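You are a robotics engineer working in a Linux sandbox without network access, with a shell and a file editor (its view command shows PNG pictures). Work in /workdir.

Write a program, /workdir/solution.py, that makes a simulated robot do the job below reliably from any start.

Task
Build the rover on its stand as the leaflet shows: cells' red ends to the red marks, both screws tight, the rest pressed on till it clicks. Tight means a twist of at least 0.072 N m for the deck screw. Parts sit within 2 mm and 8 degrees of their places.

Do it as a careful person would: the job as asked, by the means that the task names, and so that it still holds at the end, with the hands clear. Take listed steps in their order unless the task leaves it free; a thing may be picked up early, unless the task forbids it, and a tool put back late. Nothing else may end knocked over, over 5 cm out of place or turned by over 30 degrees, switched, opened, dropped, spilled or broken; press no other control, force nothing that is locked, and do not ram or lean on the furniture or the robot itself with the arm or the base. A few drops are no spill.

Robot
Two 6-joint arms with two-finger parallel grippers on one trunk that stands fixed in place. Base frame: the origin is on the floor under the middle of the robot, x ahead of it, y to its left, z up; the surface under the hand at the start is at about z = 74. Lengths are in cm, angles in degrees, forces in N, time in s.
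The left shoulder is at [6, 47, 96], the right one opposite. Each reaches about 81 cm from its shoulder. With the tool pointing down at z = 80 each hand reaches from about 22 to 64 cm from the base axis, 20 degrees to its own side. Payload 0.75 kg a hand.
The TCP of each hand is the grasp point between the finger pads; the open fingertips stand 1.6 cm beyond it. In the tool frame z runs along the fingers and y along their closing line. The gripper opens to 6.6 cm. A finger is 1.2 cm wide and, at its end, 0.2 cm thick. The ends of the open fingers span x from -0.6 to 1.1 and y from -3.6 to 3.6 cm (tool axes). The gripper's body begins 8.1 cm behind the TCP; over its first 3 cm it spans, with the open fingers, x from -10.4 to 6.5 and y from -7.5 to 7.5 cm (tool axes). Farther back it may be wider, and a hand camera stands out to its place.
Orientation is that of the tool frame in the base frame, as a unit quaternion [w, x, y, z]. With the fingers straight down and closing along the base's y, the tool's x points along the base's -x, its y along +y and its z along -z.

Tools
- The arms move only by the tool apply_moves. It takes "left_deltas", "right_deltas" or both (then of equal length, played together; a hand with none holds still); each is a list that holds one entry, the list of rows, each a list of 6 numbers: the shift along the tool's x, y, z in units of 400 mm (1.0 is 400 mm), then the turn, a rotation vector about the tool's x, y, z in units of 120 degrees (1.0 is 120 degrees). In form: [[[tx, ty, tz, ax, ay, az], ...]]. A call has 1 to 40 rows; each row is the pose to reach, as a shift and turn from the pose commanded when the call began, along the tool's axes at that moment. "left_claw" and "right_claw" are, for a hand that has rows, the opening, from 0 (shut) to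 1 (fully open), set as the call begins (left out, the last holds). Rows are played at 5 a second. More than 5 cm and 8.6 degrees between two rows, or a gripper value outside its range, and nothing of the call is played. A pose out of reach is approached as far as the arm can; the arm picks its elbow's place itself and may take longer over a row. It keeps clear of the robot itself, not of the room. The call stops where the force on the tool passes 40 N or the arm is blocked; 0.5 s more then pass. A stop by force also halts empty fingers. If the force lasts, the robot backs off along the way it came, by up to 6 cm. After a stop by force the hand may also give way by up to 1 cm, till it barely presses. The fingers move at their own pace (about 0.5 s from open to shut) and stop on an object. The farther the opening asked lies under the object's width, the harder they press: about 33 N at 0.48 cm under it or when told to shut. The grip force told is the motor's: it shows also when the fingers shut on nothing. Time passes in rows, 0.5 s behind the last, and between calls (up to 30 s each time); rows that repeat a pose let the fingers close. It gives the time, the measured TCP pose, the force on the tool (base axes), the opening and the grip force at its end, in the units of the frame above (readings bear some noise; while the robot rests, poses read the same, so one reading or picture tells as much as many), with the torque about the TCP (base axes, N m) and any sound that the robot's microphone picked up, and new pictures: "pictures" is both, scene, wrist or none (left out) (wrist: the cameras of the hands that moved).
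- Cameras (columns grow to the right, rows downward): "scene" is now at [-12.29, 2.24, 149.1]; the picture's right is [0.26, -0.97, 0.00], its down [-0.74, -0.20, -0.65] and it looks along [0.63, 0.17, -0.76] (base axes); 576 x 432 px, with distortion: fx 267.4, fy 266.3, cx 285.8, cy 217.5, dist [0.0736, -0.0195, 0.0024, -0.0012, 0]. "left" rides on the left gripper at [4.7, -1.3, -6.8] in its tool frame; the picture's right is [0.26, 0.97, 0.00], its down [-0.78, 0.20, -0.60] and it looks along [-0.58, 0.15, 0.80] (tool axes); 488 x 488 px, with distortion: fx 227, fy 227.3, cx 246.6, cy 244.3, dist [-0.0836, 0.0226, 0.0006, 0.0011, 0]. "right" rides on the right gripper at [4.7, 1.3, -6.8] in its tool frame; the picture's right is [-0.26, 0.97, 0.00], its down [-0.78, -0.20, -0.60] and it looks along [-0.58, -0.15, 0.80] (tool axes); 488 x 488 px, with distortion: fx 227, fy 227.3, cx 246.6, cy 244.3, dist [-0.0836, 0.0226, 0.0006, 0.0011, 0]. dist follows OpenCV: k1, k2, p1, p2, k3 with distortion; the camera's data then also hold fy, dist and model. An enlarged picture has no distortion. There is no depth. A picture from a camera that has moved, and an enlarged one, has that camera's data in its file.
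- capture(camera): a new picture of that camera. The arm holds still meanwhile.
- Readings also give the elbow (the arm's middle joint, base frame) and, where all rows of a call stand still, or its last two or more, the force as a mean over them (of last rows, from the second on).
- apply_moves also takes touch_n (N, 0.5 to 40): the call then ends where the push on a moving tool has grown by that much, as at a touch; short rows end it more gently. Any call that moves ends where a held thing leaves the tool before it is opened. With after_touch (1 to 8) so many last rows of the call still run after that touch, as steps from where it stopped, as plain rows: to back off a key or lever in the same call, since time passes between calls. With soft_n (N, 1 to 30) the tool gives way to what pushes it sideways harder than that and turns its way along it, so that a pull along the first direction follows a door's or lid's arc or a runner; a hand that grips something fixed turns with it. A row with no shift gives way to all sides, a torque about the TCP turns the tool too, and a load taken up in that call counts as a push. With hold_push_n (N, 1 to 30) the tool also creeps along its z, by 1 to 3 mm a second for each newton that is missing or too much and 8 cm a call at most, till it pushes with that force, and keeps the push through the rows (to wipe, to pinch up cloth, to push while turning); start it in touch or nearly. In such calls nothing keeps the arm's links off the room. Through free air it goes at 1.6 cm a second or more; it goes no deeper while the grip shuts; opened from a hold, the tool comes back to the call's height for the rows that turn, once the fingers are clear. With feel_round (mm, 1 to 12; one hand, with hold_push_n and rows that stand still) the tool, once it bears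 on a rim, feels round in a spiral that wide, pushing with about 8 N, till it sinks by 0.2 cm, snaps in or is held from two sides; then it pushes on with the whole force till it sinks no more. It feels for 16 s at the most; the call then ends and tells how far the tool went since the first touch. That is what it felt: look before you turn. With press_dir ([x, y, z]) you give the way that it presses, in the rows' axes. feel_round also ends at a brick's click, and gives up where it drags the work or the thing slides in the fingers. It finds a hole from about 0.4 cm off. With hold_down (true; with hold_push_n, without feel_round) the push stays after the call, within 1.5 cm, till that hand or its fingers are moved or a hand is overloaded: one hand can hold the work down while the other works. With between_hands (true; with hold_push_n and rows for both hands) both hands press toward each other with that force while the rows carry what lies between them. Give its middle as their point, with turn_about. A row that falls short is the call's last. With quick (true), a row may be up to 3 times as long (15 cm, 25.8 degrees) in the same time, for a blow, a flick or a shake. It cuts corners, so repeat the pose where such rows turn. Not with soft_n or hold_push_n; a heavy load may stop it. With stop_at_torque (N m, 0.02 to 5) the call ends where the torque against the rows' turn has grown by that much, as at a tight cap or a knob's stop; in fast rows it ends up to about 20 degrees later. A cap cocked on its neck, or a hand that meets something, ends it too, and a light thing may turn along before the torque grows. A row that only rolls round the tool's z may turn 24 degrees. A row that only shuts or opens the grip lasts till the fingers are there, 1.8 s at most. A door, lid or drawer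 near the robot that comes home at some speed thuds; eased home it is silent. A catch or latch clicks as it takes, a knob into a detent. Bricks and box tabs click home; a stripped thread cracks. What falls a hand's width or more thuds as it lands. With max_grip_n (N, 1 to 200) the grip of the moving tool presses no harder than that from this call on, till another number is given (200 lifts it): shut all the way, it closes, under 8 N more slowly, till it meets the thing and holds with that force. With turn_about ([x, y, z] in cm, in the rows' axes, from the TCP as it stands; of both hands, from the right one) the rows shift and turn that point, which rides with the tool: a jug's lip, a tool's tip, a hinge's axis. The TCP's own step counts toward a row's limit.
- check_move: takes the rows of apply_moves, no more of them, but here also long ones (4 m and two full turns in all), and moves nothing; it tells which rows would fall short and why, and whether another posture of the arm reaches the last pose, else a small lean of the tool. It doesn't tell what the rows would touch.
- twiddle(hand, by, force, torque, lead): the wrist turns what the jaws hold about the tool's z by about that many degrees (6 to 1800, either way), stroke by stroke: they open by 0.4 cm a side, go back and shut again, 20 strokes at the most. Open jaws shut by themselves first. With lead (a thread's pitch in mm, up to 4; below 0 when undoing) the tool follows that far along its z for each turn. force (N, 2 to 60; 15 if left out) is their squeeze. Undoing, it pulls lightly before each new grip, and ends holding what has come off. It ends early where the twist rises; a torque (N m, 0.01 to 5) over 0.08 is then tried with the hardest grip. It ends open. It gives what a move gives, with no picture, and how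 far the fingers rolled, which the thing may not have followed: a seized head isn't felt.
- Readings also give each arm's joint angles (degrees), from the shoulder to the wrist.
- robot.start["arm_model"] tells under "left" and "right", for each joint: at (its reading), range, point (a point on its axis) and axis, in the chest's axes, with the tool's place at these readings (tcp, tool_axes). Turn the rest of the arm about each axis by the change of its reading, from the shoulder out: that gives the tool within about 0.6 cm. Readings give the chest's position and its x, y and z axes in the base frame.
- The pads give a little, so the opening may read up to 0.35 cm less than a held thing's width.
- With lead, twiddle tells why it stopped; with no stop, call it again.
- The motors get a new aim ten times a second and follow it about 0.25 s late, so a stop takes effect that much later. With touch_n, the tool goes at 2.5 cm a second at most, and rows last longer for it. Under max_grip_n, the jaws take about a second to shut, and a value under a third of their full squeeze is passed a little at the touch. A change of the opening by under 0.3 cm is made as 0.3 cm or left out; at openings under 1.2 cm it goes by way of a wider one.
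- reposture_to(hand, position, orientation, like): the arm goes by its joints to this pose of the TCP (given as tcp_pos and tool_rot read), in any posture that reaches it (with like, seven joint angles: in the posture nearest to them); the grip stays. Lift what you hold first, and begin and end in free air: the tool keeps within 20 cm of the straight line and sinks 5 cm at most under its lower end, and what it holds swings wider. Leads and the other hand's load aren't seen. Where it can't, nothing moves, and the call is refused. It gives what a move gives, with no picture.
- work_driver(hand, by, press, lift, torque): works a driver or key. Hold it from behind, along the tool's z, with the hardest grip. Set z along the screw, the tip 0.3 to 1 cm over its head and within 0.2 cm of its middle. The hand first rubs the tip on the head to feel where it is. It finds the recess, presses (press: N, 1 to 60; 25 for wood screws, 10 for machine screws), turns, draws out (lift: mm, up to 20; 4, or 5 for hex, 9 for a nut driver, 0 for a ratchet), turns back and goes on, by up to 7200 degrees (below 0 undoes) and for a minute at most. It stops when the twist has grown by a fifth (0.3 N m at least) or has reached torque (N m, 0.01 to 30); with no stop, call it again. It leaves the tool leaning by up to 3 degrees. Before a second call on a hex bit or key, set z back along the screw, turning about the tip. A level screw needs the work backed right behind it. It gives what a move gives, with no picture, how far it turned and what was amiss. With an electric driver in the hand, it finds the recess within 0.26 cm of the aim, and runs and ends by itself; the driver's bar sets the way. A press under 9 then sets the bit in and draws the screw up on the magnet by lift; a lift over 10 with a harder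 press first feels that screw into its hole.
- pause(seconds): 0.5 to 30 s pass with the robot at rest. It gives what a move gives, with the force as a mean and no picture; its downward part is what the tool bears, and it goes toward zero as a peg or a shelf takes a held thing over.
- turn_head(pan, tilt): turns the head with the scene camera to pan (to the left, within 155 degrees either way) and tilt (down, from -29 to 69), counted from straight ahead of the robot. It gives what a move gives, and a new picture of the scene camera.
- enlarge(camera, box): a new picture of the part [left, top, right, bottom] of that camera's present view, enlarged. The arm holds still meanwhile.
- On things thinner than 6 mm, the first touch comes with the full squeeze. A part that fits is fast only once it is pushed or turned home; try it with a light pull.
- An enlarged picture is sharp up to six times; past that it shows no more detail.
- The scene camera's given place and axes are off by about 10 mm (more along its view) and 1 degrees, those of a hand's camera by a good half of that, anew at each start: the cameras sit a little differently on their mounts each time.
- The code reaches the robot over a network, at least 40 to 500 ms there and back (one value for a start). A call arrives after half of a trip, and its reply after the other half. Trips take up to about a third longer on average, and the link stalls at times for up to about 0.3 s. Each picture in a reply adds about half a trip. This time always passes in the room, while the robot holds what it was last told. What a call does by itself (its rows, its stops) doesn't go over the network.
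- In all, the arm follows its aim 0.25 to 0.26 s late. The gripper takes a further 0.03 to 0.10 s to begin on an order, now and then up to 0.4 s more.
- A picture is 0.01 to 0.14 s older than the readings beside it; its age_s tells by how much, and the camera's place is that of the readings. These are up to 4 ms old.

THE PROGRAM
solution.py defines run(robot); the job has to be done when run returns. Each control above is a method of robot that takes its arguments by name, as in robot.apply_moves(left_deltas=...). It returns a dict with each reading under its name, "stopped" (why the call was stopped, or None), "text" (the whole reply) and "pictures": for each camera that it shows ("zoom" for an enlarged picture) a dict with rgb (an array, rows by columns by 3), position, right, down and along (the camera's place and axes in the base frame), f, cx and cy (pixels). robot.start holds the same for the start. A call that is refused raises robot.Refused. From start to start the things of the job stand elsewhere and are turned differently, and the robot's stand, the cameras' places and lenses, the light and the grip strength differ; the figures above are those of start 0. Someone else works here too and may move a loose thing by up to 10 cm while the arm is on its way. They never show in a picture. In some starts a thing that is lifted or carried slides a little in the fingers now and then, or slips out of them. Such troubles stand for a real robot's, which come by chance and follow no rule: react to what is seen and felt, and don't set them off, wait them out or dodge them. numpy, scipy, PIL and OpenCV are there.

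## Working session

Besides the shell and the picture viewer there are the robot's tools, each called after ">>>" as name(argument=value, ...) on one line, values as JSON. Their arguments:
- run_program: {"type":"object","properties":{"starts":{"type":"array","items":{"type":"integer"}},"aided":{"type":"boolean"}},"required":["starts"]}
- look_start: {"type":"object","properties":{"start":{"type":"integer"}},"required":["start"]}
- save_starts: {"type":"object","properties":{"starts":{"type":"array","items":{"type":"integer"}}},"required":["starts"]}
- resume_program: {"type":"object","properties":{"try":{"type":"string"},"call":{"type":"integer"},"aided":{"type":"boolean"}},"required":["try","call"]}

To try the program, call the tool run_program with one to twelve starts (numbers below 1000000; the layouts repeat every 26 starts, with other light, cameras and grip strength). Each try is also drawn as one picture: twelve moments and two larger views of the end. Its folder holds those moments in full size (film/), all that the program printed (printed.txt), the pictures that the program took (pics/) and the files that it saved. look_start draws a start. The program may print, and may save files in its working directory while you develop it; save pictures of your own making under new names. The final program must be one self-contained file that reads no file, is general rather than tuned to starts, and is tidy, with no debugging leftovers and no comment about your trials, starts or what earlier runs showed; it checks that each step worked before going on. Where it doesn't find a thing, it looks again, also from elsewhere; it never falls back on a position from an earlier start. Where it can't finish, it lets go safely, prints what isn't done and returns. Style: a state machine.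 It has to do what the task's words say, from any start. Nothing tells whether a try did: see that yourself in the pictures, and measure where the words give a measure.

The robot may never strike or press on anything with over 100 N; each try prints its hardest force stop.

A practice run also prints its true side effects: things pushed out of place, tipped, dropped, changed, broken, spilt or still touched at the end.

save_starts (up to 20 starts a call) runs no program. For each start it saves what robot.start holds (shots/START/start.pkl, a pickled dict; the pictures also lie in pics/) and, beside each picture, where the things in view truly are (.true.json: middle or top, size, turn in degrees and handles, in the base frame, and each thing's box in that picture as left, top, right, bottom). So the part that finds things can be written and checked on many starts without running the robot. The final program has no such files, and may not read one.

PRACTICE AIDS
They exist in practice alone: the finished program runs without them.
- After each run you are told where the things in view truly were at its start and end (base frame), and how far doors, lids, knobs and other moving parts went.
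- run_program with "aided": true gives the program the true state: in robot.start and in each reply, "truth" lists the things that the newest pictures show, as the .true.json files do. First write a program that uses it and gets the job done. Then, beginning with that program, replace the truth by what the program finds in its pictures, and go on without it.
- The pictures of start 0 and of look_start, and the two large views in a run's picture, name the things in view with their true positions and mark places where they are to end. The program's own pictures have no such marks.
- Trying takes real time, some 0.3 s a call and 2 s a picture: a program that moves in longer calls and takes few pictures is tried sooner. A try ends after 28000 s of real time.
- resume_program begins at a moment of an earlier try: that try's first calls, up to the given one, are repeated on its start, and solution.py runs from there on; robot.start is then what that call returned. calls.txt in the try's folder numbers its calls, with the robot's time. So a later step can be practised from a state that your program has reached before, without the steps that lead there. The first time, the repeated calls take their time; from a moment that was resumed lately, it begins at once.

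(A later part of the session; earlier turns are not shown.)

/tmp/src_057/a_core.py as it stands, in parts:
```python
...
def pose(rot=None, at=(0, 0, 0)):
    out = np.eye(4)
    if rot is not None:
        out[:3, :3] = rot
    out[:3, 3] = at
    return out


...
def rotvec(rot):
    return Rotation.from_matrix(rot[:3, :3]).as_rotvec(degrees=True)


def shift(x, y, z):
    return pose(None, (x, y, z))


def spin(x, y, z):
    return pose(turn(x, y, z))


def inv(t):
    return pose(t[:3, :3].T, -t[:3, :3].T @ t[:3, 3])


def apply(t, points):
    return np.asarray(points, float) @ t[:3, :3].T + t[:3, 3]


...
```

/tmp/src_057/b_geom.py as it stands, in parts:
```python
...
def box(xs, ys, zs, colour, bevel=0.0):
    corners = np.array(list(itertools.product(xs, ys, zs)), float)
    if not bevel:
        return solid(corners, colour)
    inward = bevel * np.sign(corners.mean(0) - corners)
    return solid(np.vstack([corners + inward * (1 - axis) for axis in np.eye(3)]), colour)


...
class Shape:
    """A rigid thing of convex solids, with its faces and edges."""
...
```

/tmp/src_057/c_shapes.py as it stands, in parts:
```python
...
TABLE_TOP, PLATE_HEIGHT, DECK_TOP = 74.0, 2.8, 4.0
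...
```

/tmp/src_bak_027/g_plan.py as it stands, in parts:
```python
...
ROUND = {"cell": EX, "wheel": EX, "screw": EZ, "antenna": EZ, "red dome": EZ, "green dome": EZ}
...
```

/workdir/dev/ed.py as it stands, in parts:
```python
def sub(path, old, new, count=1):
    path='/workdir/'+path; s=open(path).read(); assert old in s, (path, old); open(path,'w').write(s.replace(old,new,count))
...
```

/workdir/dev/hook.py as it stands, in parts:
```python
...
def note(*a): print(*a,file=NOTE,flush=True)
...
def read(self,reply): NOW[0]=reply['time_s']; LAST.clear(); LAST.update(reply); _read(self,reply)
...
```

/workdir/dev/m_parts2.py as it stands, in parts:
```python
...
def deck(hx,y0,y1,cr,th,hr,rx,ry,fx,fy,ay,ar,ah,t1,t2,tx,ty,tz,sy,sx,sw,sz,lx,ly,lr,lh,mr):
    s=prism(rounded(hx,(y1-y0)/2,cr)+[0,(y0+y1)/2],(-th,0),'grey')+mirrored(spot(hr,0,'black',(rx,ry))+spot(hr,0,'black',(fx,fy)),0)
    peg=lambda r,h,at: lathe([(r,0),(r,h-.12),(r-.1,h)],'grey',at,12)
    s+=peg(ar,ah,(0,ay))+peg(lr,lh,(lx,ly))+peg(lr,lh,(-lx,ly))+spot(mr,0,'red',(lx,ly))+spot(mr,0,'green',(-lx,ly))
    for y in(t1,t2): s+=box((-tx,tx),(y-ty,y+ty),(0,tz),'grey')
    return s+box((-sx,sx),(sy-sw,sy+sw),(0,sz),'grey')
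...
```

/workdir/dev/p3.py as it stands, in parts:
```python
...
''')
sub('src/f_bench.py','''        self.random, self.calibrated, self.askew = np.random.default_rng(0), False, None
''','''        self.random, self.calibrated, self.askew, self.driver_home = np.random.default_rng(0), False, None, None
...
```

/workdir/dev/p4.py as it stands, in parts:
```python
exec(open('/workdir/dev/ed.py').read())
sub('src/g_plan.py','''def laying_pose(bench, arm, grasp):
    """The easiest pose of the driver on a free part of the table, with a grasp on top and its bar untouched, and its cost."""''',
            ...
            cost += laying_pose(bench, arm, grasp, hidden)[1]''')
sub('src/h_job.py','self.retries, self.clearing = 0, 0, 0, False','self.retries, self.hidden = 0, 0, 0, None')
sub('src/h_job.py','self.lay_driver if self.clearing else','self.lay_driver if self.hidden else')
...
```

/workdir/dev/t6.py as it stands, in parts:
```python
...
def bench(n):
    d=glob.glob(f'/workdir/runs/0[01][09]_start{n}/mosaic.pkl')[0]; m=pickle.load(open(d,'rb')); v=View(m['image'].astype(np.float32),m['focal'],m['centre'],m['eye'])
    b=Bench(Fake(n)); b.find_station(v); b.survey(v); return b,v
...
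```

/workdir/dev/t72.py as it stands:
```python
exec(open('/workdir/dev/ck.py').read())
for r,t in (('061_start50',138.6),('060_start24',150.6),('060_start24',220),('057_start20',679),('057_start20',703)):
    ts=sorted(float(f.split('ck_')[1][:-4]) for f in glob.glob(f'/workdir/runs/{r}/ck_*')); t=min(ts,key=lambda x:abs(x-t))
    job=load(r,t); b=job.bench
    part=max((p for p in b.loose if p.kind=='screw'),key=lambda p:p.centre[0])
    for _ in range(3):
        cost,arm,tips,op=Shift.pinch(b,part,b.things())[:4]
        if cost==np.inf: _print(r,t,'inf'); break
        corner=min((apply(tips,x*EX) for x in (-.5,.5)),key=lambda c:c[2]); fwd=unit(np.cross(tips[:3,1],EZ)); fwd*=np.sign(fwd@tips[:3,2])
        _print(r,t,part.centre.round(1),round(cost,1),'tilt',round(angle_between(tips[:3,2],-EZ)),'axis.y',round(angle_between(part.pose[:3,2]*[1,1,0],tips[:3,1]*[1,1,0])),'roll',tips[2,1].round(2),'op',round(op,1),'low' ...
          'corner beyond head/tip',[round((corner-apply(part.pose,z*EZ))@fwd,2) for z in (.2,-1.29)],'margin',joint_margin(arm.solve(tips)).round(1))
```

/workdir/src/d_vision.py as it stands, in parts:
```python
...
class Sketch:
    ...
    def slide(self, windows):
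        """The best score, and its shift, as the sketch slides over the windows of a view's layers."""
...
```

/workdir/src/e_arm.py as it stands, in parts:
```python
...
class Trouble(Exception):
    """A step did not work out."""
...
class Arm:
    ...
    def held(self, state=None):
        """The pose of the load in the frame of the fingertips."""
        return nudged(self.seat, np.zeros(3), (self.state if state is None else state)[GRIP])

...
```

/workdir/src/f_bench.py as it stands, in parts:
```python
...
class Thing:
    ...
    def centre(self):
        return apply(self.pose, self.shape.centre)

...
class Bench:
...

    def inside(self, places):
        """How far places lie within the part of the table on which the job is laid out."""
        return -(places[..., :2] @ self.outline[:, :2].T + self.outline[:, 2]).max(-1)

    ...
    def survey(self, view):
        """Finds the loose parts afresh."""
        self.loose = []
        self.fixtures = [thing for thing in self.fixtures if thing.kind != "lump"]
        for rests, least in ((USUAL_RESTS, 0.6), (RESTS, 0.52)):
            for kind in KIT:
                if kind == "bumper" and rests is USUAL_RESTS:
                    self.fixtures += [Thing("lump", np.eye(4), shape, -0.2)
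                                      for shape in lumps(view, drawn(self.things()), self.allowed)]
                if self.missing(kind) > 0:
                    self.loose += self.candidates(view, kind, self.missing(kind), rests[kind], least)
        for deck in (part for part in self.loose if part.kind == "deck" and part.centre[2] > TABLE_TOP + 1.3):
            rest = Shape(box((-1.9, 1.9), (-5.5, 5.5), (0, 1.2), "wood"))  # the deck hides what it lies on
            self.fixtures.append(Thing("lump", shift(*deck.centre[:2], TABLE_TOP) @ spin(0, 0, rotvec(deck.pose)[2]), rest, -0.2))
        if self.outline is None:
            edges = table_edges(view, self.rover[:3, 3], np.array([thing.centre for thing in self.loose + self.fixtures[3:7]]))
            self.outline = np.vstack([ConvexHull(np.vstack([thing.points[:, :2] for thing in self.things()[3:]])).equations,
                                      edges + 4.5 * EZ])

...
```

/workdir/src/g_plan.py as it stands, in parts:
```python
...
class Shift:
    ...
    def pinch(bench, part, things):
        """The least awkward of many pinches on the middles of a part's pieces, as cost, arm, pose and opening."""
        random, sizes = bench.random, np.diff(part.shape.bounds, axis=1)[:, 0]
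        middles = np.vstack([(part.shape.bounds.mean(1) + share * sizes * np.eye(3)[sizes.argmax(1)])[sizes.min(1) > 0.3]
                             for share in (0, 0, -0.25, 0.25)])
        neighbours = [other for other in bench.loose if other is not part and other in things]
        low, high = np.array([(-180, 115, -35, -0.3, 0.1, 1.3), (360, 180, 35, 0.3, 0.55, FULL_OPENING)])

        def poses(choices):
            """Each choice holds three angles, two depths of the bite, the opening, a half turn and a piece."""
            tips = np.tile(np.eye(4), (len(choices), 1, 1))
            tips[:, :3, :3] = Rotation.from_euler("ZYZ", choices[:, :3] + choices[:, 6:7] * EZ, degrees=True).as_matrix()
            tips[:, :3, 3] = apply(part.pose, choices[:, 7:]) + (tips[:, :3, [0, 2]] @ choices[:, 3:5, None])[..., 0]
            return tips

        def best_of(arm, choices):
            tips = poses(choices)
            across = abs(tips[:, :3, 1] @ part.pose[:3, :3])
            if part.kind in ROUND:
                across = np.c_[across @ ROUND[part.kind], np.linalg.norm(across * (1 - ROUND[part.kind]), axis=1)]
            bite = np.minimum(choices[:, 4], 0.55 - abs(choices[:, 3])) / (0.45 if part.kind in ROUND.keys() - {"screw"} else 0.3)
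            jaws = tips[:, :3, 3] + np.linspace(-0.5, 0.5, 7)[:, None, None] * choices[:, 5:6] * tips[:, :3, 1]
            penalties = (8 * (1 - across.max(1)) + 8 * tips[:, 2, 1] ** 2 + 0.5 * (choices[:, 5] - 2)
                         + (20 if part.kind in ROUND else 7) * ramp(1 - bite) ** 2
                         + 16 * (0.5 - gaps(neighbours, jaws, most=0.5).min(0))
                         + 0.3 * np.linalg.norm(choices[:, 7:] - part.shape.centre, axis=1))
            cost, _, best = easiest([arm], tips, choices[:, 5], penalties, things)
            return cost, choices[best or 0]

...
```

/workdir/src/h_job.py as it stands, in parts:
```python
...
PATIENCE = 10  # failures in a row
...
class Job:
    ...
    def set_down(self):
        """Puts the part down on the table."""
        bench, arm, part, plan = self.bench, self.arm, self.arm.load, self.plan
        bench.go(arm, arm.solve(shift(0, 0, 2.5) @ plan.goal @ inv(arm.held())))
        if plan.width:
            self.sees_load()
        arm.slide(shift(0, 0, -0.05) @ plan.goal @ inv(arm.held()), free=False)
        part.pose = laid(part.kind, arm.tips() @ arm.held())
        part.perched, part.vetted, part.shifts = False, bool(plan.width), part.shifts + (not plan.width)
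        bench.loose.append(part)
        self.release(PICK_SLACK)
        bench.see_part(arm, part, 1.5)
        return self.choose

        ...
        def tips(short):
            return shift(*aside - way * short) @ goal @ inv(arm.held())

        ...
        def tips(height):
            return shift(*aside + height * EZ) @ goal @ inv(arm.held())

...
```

View /workdir/v/a.png

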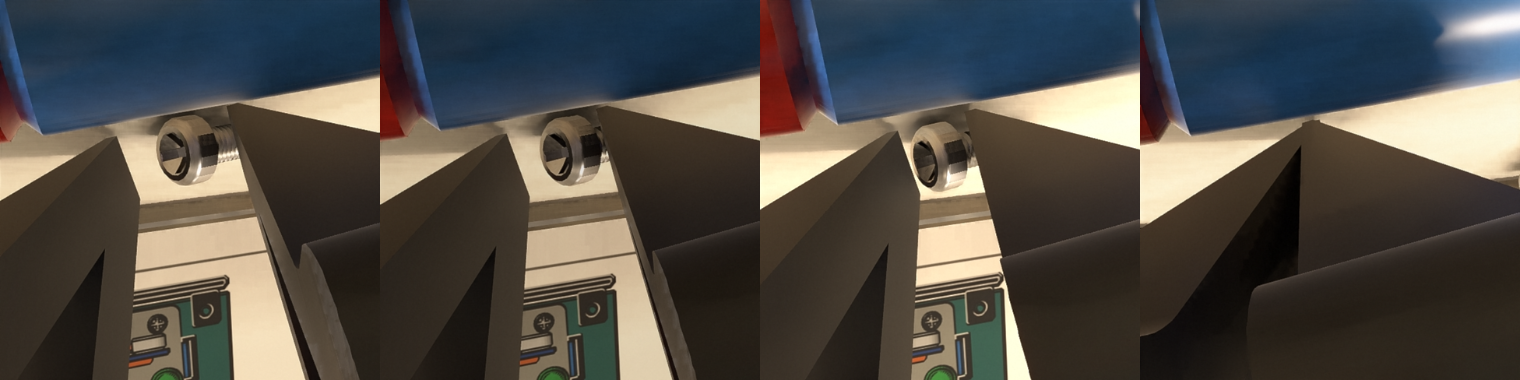

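```bash
cd /workdir; python3 - <<'E'
exec(open('/workdir/dev/ed.py').read())
sub('src/g_plan.py','''            bite = np.minimum(choices[:, 4], 0.55 - abs(choices[:, 3])) / (0.45 if part.kind in ROUND.keys() - {"screw"} else 0.3)
''','''            bite = np.minimum(choices[:, 4] / deep, (0.55 - abs(choices[:, 3])) / wide)
''')
sub('src/g_plan.py','''        low, high = np.array([(-180''','''        deep, wide = (0.48, 0.22) if part.kind == "screw" else (0.45, 0.45) if part.kind in ROUND else (0.3, 0.3)
        low, high = np.array([(-180''')
sub('src/g_plan.py','''(20 if part.kind in ROUND else 7)''','''(30 if part.kind in ROUND else 7)''')
sub('src/h_job.py','''        arm.slide(shift(0, 0, -0.05) @ plan.goal @ inv(arm.held()), free=False)
        part.pose = laid''','''        arm.slide(shift(0, 0, -0.05) @ plan.goal @ inv(arm.held()), free=False)
        note('  down', (arm.tips() @ arm.held() - plan.goal)[2, 3].round(2))
        if (arm.tips() @ arm.held() - plan.goal)[2, 3] > 0.6 and self.failures < PATIENCE // 2:
            bench.add_lump(shift(*apply(plan.goal, part.shape.centre)), 3, 3)
            self.retries = 0
            raise Trouble(f"something lies where the {part.kind} was to be put")
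        part.pose = laid''')
sub('src/f_bench.py','''        for deck in (part for part in self.loose if part.kind == "deck" and part.centre[2] > TABLE_TOP + 1.3):
            rest = Shape(box((-1.9, 1.9), (-5.5, 5.5), (0, 1.2), "wood"))  # the deck hides what it lies on
            self.fixtures.append(Thing("lump", shift(*deck.centre[:2], TABLE_TOP) @ spin(0, 0, rotvec(deck.pose)[2]), rest, -0.2))
''','''        for part in self.loose:
            if part.kind == "deck" and part.centre[2] > TABLE_TOP + 1.3:  # it hides the rest on which it lies
                self.add_lump(part.pose, 1.9, 5.5)
''')
sub('src/f_bench.py','''    def inside(self, places):''','''    def add_lump(self, over, x, y):
        """Notes a low thing on the table, which stretches so far to the sides under a pose."""
        place = shift(*over[:2, 3], TABLE_TOP) @ spin(0, 0, rotvec(over)[2])
        self.fixtures.append(Thing("lump", place, Shape(box((-x, x), (-y, y), (0, 1.2), "wood")), -0.2))

    def inside(self, places):''')
E
dev/mk.sh hook; python3 dev/t72.py; cat dev/ck.py
```

```text
3201 solution.py
061_start50 138.6 [67.4 -5.8 74.4] 15.3 tilt 47 axis.y 133 roll 0.02 op 2.5 low 0.04 corner beyond head/tip [np.float64(0.03), np.float64(-1.03)] margin 3.3
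061_start50 138.6 [67.4 -5.8 74.4] 16.7 tilt 47 axis.y 134 roll 0.02 op 2.6 low 0.02 corner beyond head/tip [np.float64(0.16), np.float64(-0.9)] margin 3.1
061_start50 138.6 [67.4 -5.8 74.4] 16.7 tilt 48 axis.y 133 roll 0.01 op 2.8 low 0.02 corner beyond head/tip [np.float64(0.17), np.float64(-0.89)] margin 3.1
060_start24 150.6 [66.7 -8.9 74.9] 8.1 tilt 44 axis.y 90 roll 0.21 op 2.2 low 0.53 corner beyond head/tip [np.float64(0.02), np.float64(0.02)] margin 3.3
060_start24 150.6 [66.7 -8.9 74.9] 8.2 tilt 43 axis.y 90 roll 0.24 op 2.9 low 0.35 corner beyond head/tip [np.float64(-0.05), np.float64(-0.05)] margin 3.2
060_start24 150.6 [66.7 -8.9 74.9] 7.9 tilt 44 axis.y 90 roll 0.19 op 1.9 low 0.71 corner beyond head/tip [np.float64(0.16), np.float64(0.16)] margin 3.2
060_start24 229.4 [66.8 -8.4 74.4] 14.6 tilt 46 axis.y 125 roll 0.02 op 2.4 low -0.0 corner beyond head/tip [np.float64(0.16), np.float64(-1.04)] margin 3.3
060_start24 229.4 [66.8 -8.4 74.4] 13.1 tilt 44 axis.y 126 roll 0.04 op 1.9 low 0.03 corner beyond head/tip [np.float64(0.02), np.float64(-1.16)] margin 3.2
060_start24 229.4 [66.8 -8.4 74.4] 13.1 tilt 45 axis.y 126 roll 0.05 op 2.0 low 0.03 corner beyond head/tip [np.float64(0.02), np.float64(-1.18)] margin 3.2
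057_start20 679.4 [ 60.4 -10.3  74.4] 7.1 tilt 23 axis.y 80 roll 0.01 op 2.0 low 0.03 corner beyond head/tip [np.float64(0.02), np.float64(-1.42)] margin 4.4
057_start20 679.4 [ 60.4 -10.3  74.4] 6.4 tilt 24 axis.y 84 roll 0.0 op 1.5 low 0.01 corner beyond head/tip [np.float64(-0.02), np.float64(-1.48)] margin 5.0
057_start20 679.4 [ 60.4 -10.3  74.4] 6.4 tilt 24 axis.y 85 roll 0.0 op 1.5 low -0.01 corner beyond head/tip [np.float64(-0.01), np.float64(-1.48)] margin 5.5
057_start20 703.3 [63.5 -6.3 74.4] 17.4 tilt 39 axis.y 75 roll 0.09 op 1.6 low -0.03 corner beyond head/tip [np.float64(0.07), np.float64(-1.35)] margin 1.9
057_start20 703.3 [63.5 -6.3 74.4] 17.9 tilt 40 axis.y 73 roll 0.11 op 1.6 low -0.02 corner beyond head/tip [np.float64(0.05), np.float64(-1.35)] margin 2.0
057_start20 703.3 [63.5 -6.3 74.4] 17.5 tilt 39 axis.y 74 roll 0.06 op 1.9 low 0.01 corner beyond head/tip [np.float64(0.06), np.float64(-1.35)] margin 1.7
# exec'd helper: load a checkpoint offline
import os,sys,glob
_cwd=os.getcwd(); os.makedirs('/tmp/w',exist_ok=True); os.chdir('/tmp/w')
exec(''.join(open(f).read() for f in sorted(glob.glob('/workdir/src/*.py')))+open('/workdir/dev/hook.py').read())
os.chdir(_cwd); print=_print
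def load(run,t):
    fs=sorted(glob.glob(f'/workdir/runs/{run}*/ck_*.pkl'),key=lambda f:abs(float(f.split('ck_')[1][:-4])-t))
    job=Up(open(fs[0],'rb')).load()[0]; job.bench.arms[1].partner,job.bench.arms[0].partner=job.bench.arms; JOB[0]=job; QUIET[0]=True; return job
```

```bash
cd /workdir && ls runs | tail -5 && wc -l src/* solution.py && tail -5 solution.py
```

```text
061_start47
061_start50
063_start50
064_start50
065_start50
   178 src/a_core.py
   157 src/b_geom.py
   212 src/c_shapes.py
   444 src/d_vision.py
   322 src/e_arm.py
   442 src/f_bench.py
   551 src/g_plan.py
   791 src/h_job.py
  3201 solution.py
  6298 total
    if k: return _print(*a,**k)
    if str(a[0]).startswith('Not done') and 'not fitted' in str(a[1]): return
    _print(str(a[0])[:70],*a[1:])
def snap(job,name,pts,margin=1.5,arm=None):
    a=arm or job.arm; v=a.camera.look(a.eye(),np.array(pts),margin); cv2.imwrite(name+'.jpg',show(v)); pickle.dump(keep(v),open(name+'.pkl','wb')); return v
```

>>> run_program(starts=[69,73,76,72])

```text
start 69: the program ran to its end; ended at 1455 s after 604 calls; force stops 0; side effects: none; picture: runs/066_start69/film.png
truly, at the start (base frame, cm): gear motor middle [49.2, 24.3, 75.1], turned 144.0 degrees; gear motor middle [45.6, 1.9, 75.1], turned 177.0 degrees; battery cell middle [56.7, 49.3, 74.9], turned -68.0 degrees; battery cell middle [40.5, 37.2, 75.3], turned -105.0 degrees; rover deck middle [46.2, -8.2, 76.0], turned -86.0 degrees; motor clip middle [35.7, 49.8, 74.6], turned 58.0 degrees; motor clip middle [64.3, 17.0, 74.6], turned 96.0 degrees; front bumper middle [51.4, 40.2, 74.8], turned -90.0 degrees; deck screw middle [31.9, -17.9, 74.4], turned 8.0 degrees; rover controller middle [49.3, 50.0, 74.8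], turned -90.0 degrees; motor shield middle [71.5, 41.8, 74.9], turned 1.0 degrees; sonar sensor middle [63.2, 37.4, 74.7], turned -112.0 degrees; lamp dome middle [32.9, -6.8, 74.6], turned -100.0 degrees; lamp dome middle [61.0, 9.6, 74.6], turned -175.0 degrees; rover antenna middle [35.4, 20.6, 74.8], turned 143.0 degrees; rover wheel middle [60.7, 24.0, 77.0], turned 174.0 degrees
truly, at the end (base frame, cm): gear motor middle [51.4, 18.2, 77.9], turned 180.0 degrees; gear motor middle [51.3, 9.7, 77.9], turned 179.0 degrees; battery cell middle [46.4, 14.0, 77.7], turned 89.0 degrees; battery cell middle [43.2, 14.0, 77.7], turned -91.0 degrees; rover deck middle [47.7, 14.0, 80.8], turned -91.0 degrees; motor clip middle [49.5, 10.4, 78.2], turned 89.0 degrees; motor clip middle [49.6, 17.6, 78.2], turned 90.0 degrees; front bumper middle [40.5, 14.0, 77.6], turned -91.0 degrees; deck screw middle [63.2, -14.9, 74.3], turned 86.0 degrees; rover controller middle [49.3, 50.0, 74.8], turned -90.0 degrees; motor shield middle [71.5, 41.8, 74.9], turned 1.0 degrees; sonar sensor middle [63.2, 37.4, 74.7], turned -112.0 degrees; lamp dome middle [32.9, -6.8, 74.6], turned -100.0 degrees; lamp dome middle [32.6, 1.1, 74.7], turned -160.0 degrees; rover antenna middle [35.4, 20.6, 74.8], turned 143.0 degrees; rover wheel middle [60.7, 24.0, 77.0], turned 174.0 degrees
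pick: the left arm was stopped: stopped in row 9 (left hand): the held
take_driver: there is no way to bring the driver to the screws
take_driver: there is no way to bring the driver to the screws
take_driver: there is no way to bring the driver to the screws
take_driver: there is no way to bring the driver to the screws
take_driver: there is no way to bring the driver to the screws
take_driver: there is no way to bring the driver to the screws
take_driver: there is no way to bring the driver to the screws
take_driver: there is no way to bring the driver to the screws
take_driver: there is no way to bring the driver to the screws
take_driver: there is no way to bring the driver to the screws
Not done: a screw is not tight

start 73: the program ran to its end; ended at 2512 s after 1107 calls; force stops 0; side effects: none; picture: runs/066_start73/film.png
truly, at the start (base frame, cm): gear motor middle [42.7, 17.7, 75.1], turned 159.0 degrees; gear motor middle [34.2, -8.3, 75.1], turned -176.0 degrees; battery cell middle [38.8, 36.0, 74.9], turned 91.0 degrees; battery cell middle [51.3, 12.7, 74.9], turned 175.0 degrees; rover deck middle [46.4, -19.6, 76.0], turned -84.0 degrees; motor clip middle [33.8, 10.6, 74.6], turned 67.0 degrees; motor clip middle [62.5, -8.6, 74.6], turned 89.0 degrees; front bumper middle [76.2, 28.4, 74.8], turned -163.0 degrees; deck screw middle [33.9, -18.4, 74.3], turned -54.0 degrees; deck screw middle [38.6, -4.0, 74.4], turned -148.0 degrees; rover controller middle [51.0, 31.8, 74.8], turned -170.0 degrees; motor shield middle [50.3, 39.5, 74.9], turned -172.0 degrees; sonar sensor middle [60.2, 9.0, 74.7], turned -1.0 degrees; lamp dome middle [50.3, -32.2, 74.6], turned -76.0 degrees; lamp dome middle [61.7, 13.6,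 74.6], turned -108.0 degrees; rover antenna middle [34.3, 1.4, 74.8], turned 4.0 degrees
truly, at the end (base frame, cm): gear motor middle [51.4, 8.3, 77.9], turned 179.0 degrees; gear motor middle [51.3, -0.4, 77.9], turned 179.0 degrees; battery cell middle [46.5, 4.0, 77.7], turned 89.0 degrees; battery cell middle [43.3, 4.0, 77.7], turned -91.0 degrees; rover deck middle [47.7, 4.0, 80.8], turned -91.0 degrees; motor clip middle [49.6, 0.3, 78.2], turned 89.0 degrees; motor clip middle [49.7, 7.5, 78.2], turned 90.0 degrees; front bumper middle [40.6, 4.0, 77.6], turned -91.0 degrees; deck screw middle [41.3, 5.8, 80.4], turned -74.0 degrees; deck screw middle [54.1, 2.8, 80.3], turned 81.0 degrees; rover controller middle [48.3, 4.0, 81.6], turned -91.0 degrees; motor shield middle [48.0, 4.0, 82.7], turned 89.0 degrees; sonar sensor middle [42.4, 4.0, 82.4], turned -91.0 degrees; lamp dome middle [44.3, 6.0, 81.8], turned 98.0 degrees; lamp dome middle [44.3, 2.0, 81.8], turned -138.0 degrees; rover antenna middle [52.5, 3.9, 83.8], turned 70.0 degrees
check: the cell is not in its place
pick: the screw is not where it was

start 76: the program ran to its end; ended at 2607 s after 1179 calls; force stops 0; side effects: none; picture: runs/066_start76/film.png
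truly, at the start (base frame, cm): gear motor middle [35.2, 5.6, 75.1], turned -147.0 degrees; gear motor middle [34.4, -16.8, 75.1], turned -177.0 degrees; battery cell middle [34.0, 28.2, 74.9], turned -152.0 degrees; battery cell middle [62.0, -8.1, 74.9], turned -81.0 degrees; rover deck middle [47.9, -27.4, 75.8], turned -91.0 degrees; motor clip middle [65.4, 14.7, 74.6], turned 122.0 degrees; motor clip middle [34.1, -28.1, 74.6], turned 43.0 degrees; front bumper middle [49.8, 18.5, 74.8], turned -88.0 degrees; deck screw middle [41.0, -15.3, 74.3], turned -60.0 degrees; deck screw middle [66.8, -7.5, 74.3], turned 16.0 degrees; rover controller middle [64.1, 31.6, 74.8], turned 27.0 degrees; motor shield middle [55.2, 16.4, 74.9], turned -64.0 degrees; sonar sensor middle [56.5, 29.6, 74.7], turned 170.0 degrees; lamp dome middle [66.3, -20.5, 74.6], turned -7.0 degrees; lamp dome middle [47.9, -18.9, 74.6], turned 103.0 degrees; rover antenna middle [49.6, 29.2, 74.8], turned 87.0 degrees
truly, at the end (base frame, cm): gear motor middle [51.3, -1.7, 77.9], turned -180.0 degrees; gear motor middle [51.3, -10.3, 77.9], turned 180.0 degrees; battery cell middle [46.3, -6.0, 77.7], turned 90.0 degrees; rover deck middle [47.7, -6.0, 80.8], turned -90.0 degrees; motor clip middle [49.5, -2.4, 78.2], turned 90.0 degrees; motor clip middle [49.5, -9.6, 78.2], turned 90.0 degrees; front bumper middle [40.5, -6.0, 77.6], turned -90.0 degrees; deck screw middle [41.1, -4.2, 80.8], turned 115.0 degrees; rover controller middle [64.1, 31.6, 74.8], turned 27.0 degrees; motor shield middle [55.2, 16.4, 74.9], turned -64.0 degrees; sonar sensor middle [56.5, 29.6, 74.7], turned 170.0 degrees; lamp dome middle [47.9, -18.9, 74.6], turned 103.0 degrees; rover antenna middle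 [49.6, 29.2, 74.8], turned 87.0 degrees; rover wheel middle [52.3, 7.4, 77.0], turned 163.0 degrees; rover wheel middle [56.6, -16.8, 77.0], turned -170.0 degrees; folded teal t-shirt middle [49.6, 48.9, 77.1], turned -89.0 degrees
pick: the grip on the screw is 0.09 cm wide, which doesn't fit
pick: the screw is not where it was
pick: the right arm was stopped: stopped in row 8 (right hand): the he
choose: there is no way to bring the screw to its place
pick: the grip on the screw is 0.0 cm wide, which doesn't fit
pick: the screw is not where it was
pick: the screw is not where it was
pick: the screw is not where it was
pick: the screw is not where it was
pick: the grip on the screw is 0.0 cm wide, which doesn't fit
pick: the screw is not where it was
pick: the hand can't get at the screw
pick: the grip on the screw is 0.0 cm wide, which doesn't fit
choose: there is no way to bring the screw to its place
choose: there is no way to bring the screw to its place
Not done: a screw is not tight

start 72: the program ran to its end; ended at 1529 s after 682 calls; force stops 0; side effects: none; picture: runs/066_start72/film.png
truly, at the start (base frame, cm): gear motor middle [42.9, 3.3, 75.1], turned -178.0 degrees; gear motor middle [41.8, -18.2, 75.1], turned -158.0 degrees; battery cell middle [73.4, 24.6, 74.9], turned 103.0 degrees; battery cell middle [34.8, 7.7, 74.9], turned 59.0 degrees; rover deck middle [33.0, -26.3, 76.0], turned 95.0 degrees; motor clip middle [58.8, 0.2, 74.6], turned -90.0 degrees; motor clip middle [65.8, -32.7, 74.6], turned -38.0 degrees; front bumper middle [53.1, 19.5, 74.8], turned -79.0 degrees; deck screw middle [61.1, -8.7, 74.4], turned 30.0 degrees; deck screw middle [57.0, -27.0, 74.3], turned 166.0 degrees; rover controller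 middle [34.4, 17.8, 74.8], turned 169.0 degrees; motor shield middle [40.6, 27.5, 74.9], turned -15.0 degrees; sonar sensor middle [57.3, -17.0, 74.7], turned -153.0 degrees; lamp dome middle [61.0, -4.1, 74.6], turned 36.0 degrees; lamp dome middle [51.2, -18.3, 74.6], turned -63.0 degrees; rover antenna middle [58.9, 19.5, 74.8], turned 75.0 degrees
truly, at the end (base frame, cm): gear motor middle [51.3, -1.7, 77.9], turned -180.0 degrees; gear motor middle [51.4, -10.2, 77.9], turned -180.0 degrees; battery cell middle [79.6, 18.4, 74.9], turned 102.0 degrees; battery cell middle [46.4, -6.0, 77.7], turned 90.0 degrees; rover deck middle [33.0, -26.3, 76.0], turned 95.0 degrees; motor clip middle [49.6, -9.6, 78.2], turned 91.0 degrees; motor clip middle [49.6, -2.4, 78.2], turned 90.0 degrees; front bumper middle [53.1, 19.5, 74.8], turned -79.0 degrees; deck screw middle [34.6, -44.3, 74.3], turned 107.0 degrees; rover controller middle [34.4, 17.8, 74.8], turned 169.0 degrees; motor shield middle [40.6, 27.5, 74.9], turned -15.0 degrees; sonar sensor middle [57.3, -17.0, 74.7], turned -153.0 degrees; lamp dome middle [32.0, -13.3, 74.7], turned 11.0 degrees; lamp dome middle [51.2, -18.3, 74.6], turned -63.0 degrees; rover antenna middle [58.9, 19.5, 74.8], turned 75.0 degrees; rover wheel middle [48.7, 31.7, 76.6], turned -149.0 degrees
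pick: the cell is not where it was
pick: the grip on the cell is 0.0 cm wide, which doesn't fit
choose: there is no way to bring the cell to its place
pick: the cell is not where it was
pick: the cell is not where it was
pick: the cell is not where it was
pick: the cell is not where it was
pick: the cell is not where it was
pick: the cell is not where it was
pick: the cell is not where it was
```

```bash
cd /workdir && for r in 69 76 72; do echo == $r; grep -v "^   #\|CK call\| R \| P " runs/066_start$r/notes.txt | grep -B3 -A1 '!!' | cut -c1-200 | head -50; done
```

```text
== 69
choose t797 w482 cell
pick t797 w484 cell left cost 4.6 direct True cell tilt 22>0 w1.85 at [37. 39. 75.]
   > 362 apply_moves stopped in row 9 (left hand): the held thing left the tool; the commanded pose is now the measured one
  !! Trouble('the left arm was stopped: stopped in row 9 (left hand): the held thing left the tool; the commanded pose is now the measured one')
recover t835 w497 cell
--
  check (np.float64(0.89), array([-0.01, -0.02, -0.07, -0.31, -0.66, -0.85]))
choose t1314 w775 screw
take_driver t1314 w782 screw
  !! Trouble('there is no way to bring the driver to the screws')
recover t1324 w789 screw
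choose t1328 w789 screw
take_driver t1328 w799 screw
  !! Trouble('there is no way to bring the driver to the screws')
recover t1337 w806 screw
choose t1341 w807 screw
take_driver t1341 w815 screw
  !! Trouble('there is no way to bring the driver to the screws')
recover t1351 w823 screw
choose t1355 w824 screw
take_driver t1355 w832 screw
  !! Trouble('there is no way to bring the driver to the screws')
recover t1364 w838 screw
choose t1369 w839 screw
take_driver t1369 w848 screw
  !! Trouble('there is no way to bring the driver to the screws')
recover t1378 w854 screw
choose t1382 w856 screw
take_driver t1382 w865 screw
  !! Trouble('there is no way to bring the driver to the screws')
recover t1392 w873 screw
choose t1396 w873 screw
take_driver t1396 w883 screw
  !! Trouble('there is no way to bring the driver to the screws')
recover t1405 w891 screw
choose t1410 w892 screw
take_driver t1410 w903 screw
  !! Trouble('there is no way to bring the driver to the screws')
recover t1419 w910 screw
choose t1423 w911 screw
take_driver t1423 w920 screw
  !! Trouble('there is no way to bring the driver to the screws')
recover t1432 w927 screw
choose t1436 w928 screw
take_driver t1436 w936 screw
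  !! Trouble('there is no way to bring the driver to the screws')
recover t1444 w942 screw
== 76
pick t148 w114 motor right cost 17.2 direct False screw tilt 47>47 wNone at [67. -7. 74.]
  touch 0.24
  off [-0.05 -0.02 -0.06]
  !! Trouble("the grip on the screw is 0.09 cm wide, which doesn't fit")
recover t192 w129 motor
--
hunt t201 w133 motor
choose t275 w190 motor
pick t275 w192 motor right cost 3.0 direct False screw tilt 25>25 wNone at [ 54. -19.  74.]
  !! Trouble('the screw is not where it was')
recover t285 w196 motor
--
choose t1187 w755 deck
pick t1187 w760 deck right cost 1.4 direct True deck tilt 19>0 w5.79 at [ 47. -27.  76.]
   > 515 apply_moves stopped in row 8 (right hand): the held thing left the tool; the commanded pose is now the measured one
  !! Trouble('the right arm was stopped: stopped in row 8 (right hand): the held thing left the tool; the commanded pose is now the measured one')
recover t1216 w770 deck
--
check t1303 w839 deck
  check (np.float64(0.94), array([-0.02, -0.02,  0.01,  0.26,  0.06,  0.01]))
choose t1315 w846 screw
  !! Trouble('there is no way to bring the screw to its place')
recover t1315 w847 screw
--
hunt t1317 w848 screw
choose t1456 w965 screw
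pick t1456 w981 screw right cost 17.8 direct False screw tilt 20>32 w0.9 at [39. -1. 78.]
  !! Trouble("the grip on the screw is 0.0 cm wide, which doesn't fit")
recover t1496 w993 screw
--
  check (np.float64(0.72), array([ 0.01,  0.04, -0.09, -1.76, -0.44, -0.49]))
choose t1806 w1226 screw
pick t1806 w1228 screw right cost -0.1 direct False screw tilt 17>17 wNone at [ 23. -25.  75.]
  !! Trouble('the screw is not where it was')
recover t1813 w1231 screw
--
hunt t1818 w1233 screw
choose t1846 w1252 screw
pick t1846 w1254 screw right cost -0.2 direct False screw tilt 14>14 wNone at [ 23. -24.  75.]
  !! Trouble('the screw is not where it was')
recover t1852 w1256 screw
--
hunt t1856 w1258 screw
choose t1884 w1277 screw
pick t1884 w1278 screw right cost 1.0 direct True screw tilt 20>20 w0.9 at [ 23. -25.  75.]
  !! Trouble('the screw is not where it was')
recover t1891 w1281 screw
--
hunt t1895 w1283 screw
choose t2196 w1470 screw
== 72
  check (np.float64(0.97), array([ 0.01, -0.08, -0.1 ,  1.04,  0.76,  0.04]))
choose t991 w641 cell
pick t991 w646 cell left cost 17.2 direct False cell tilt 37>31 w1.85 at [74. 22. 75.]
  !! Trouble('the cell is not where it was')
recover t1007 w651 cell
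--
  off [-0.14  0.11  0.25]
  touch 0.02
  off [-0.05 -0.06  0.25]
  !! Trouble("the grip on the cell is 0.0 cm wide, which doesn't fit")
recover t1060 w672 cell
choose t1065 w673 cell
  !! Trouble('there is no way to bring the cell to its place')
recover t1067 w676 cell
--
hunt t1070 w677 cell
choose t1162 w733 cell
pick t1162 w741 cell right cost 14.4 direct False cell tilt 60>41 w1.85 at [ 56. -21.  79.]
  !! Trouble('the cell is not where it was')
recover t1178 w746 cell
--
hunt t1182 w747 cell
choose t1309 w820 cell
pick t1309 w832 cell left cost 9.4 direct True cell tilt 16>50 w1.85 at [36. 18. 78.]
  !! Trouble('the cell is not where it was')
recover t1322 w836 cell
--
hunt t1326 w838 cell
choose t1418 w898 cell
pick t1418 w905 cell right cost 11.3 direct False cell tilt 7>41 w1.85 at [ 57. -20.  76.]
  !! Trouble('the cell is not where it was')
recover t1433 w909 cell
--
hunt t1437 w911 cell
choose t1444 w917 cell
pick t1444 w926 cell right cost 11.5 direct False cell tilt 19>41 w1.85 at [ 57. -19.  75.]
  !! Trouble('the cell is not where it was')
recover t1458 w931 cell
--
hunt t1462 w933 cell
choose t1467 w937 cell
pick t1467 w942 cell right cost 13.6 direct False cell tilt 5>41 w1.85 at [ 57. -19.  76.]
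  !! Trouble('the cell is not where it was')
recover t1476 w945 cell
--
hunt t1481 w947 cell
choose t1486 w951 cell
pick t1486 w958 cell right cost 16.1 direct False cell tilt 42>31 w1.85 at [ 58. -19.  76.]
  !! Trouble('the cell is not where it was')
recover t1500 w962 cell
```

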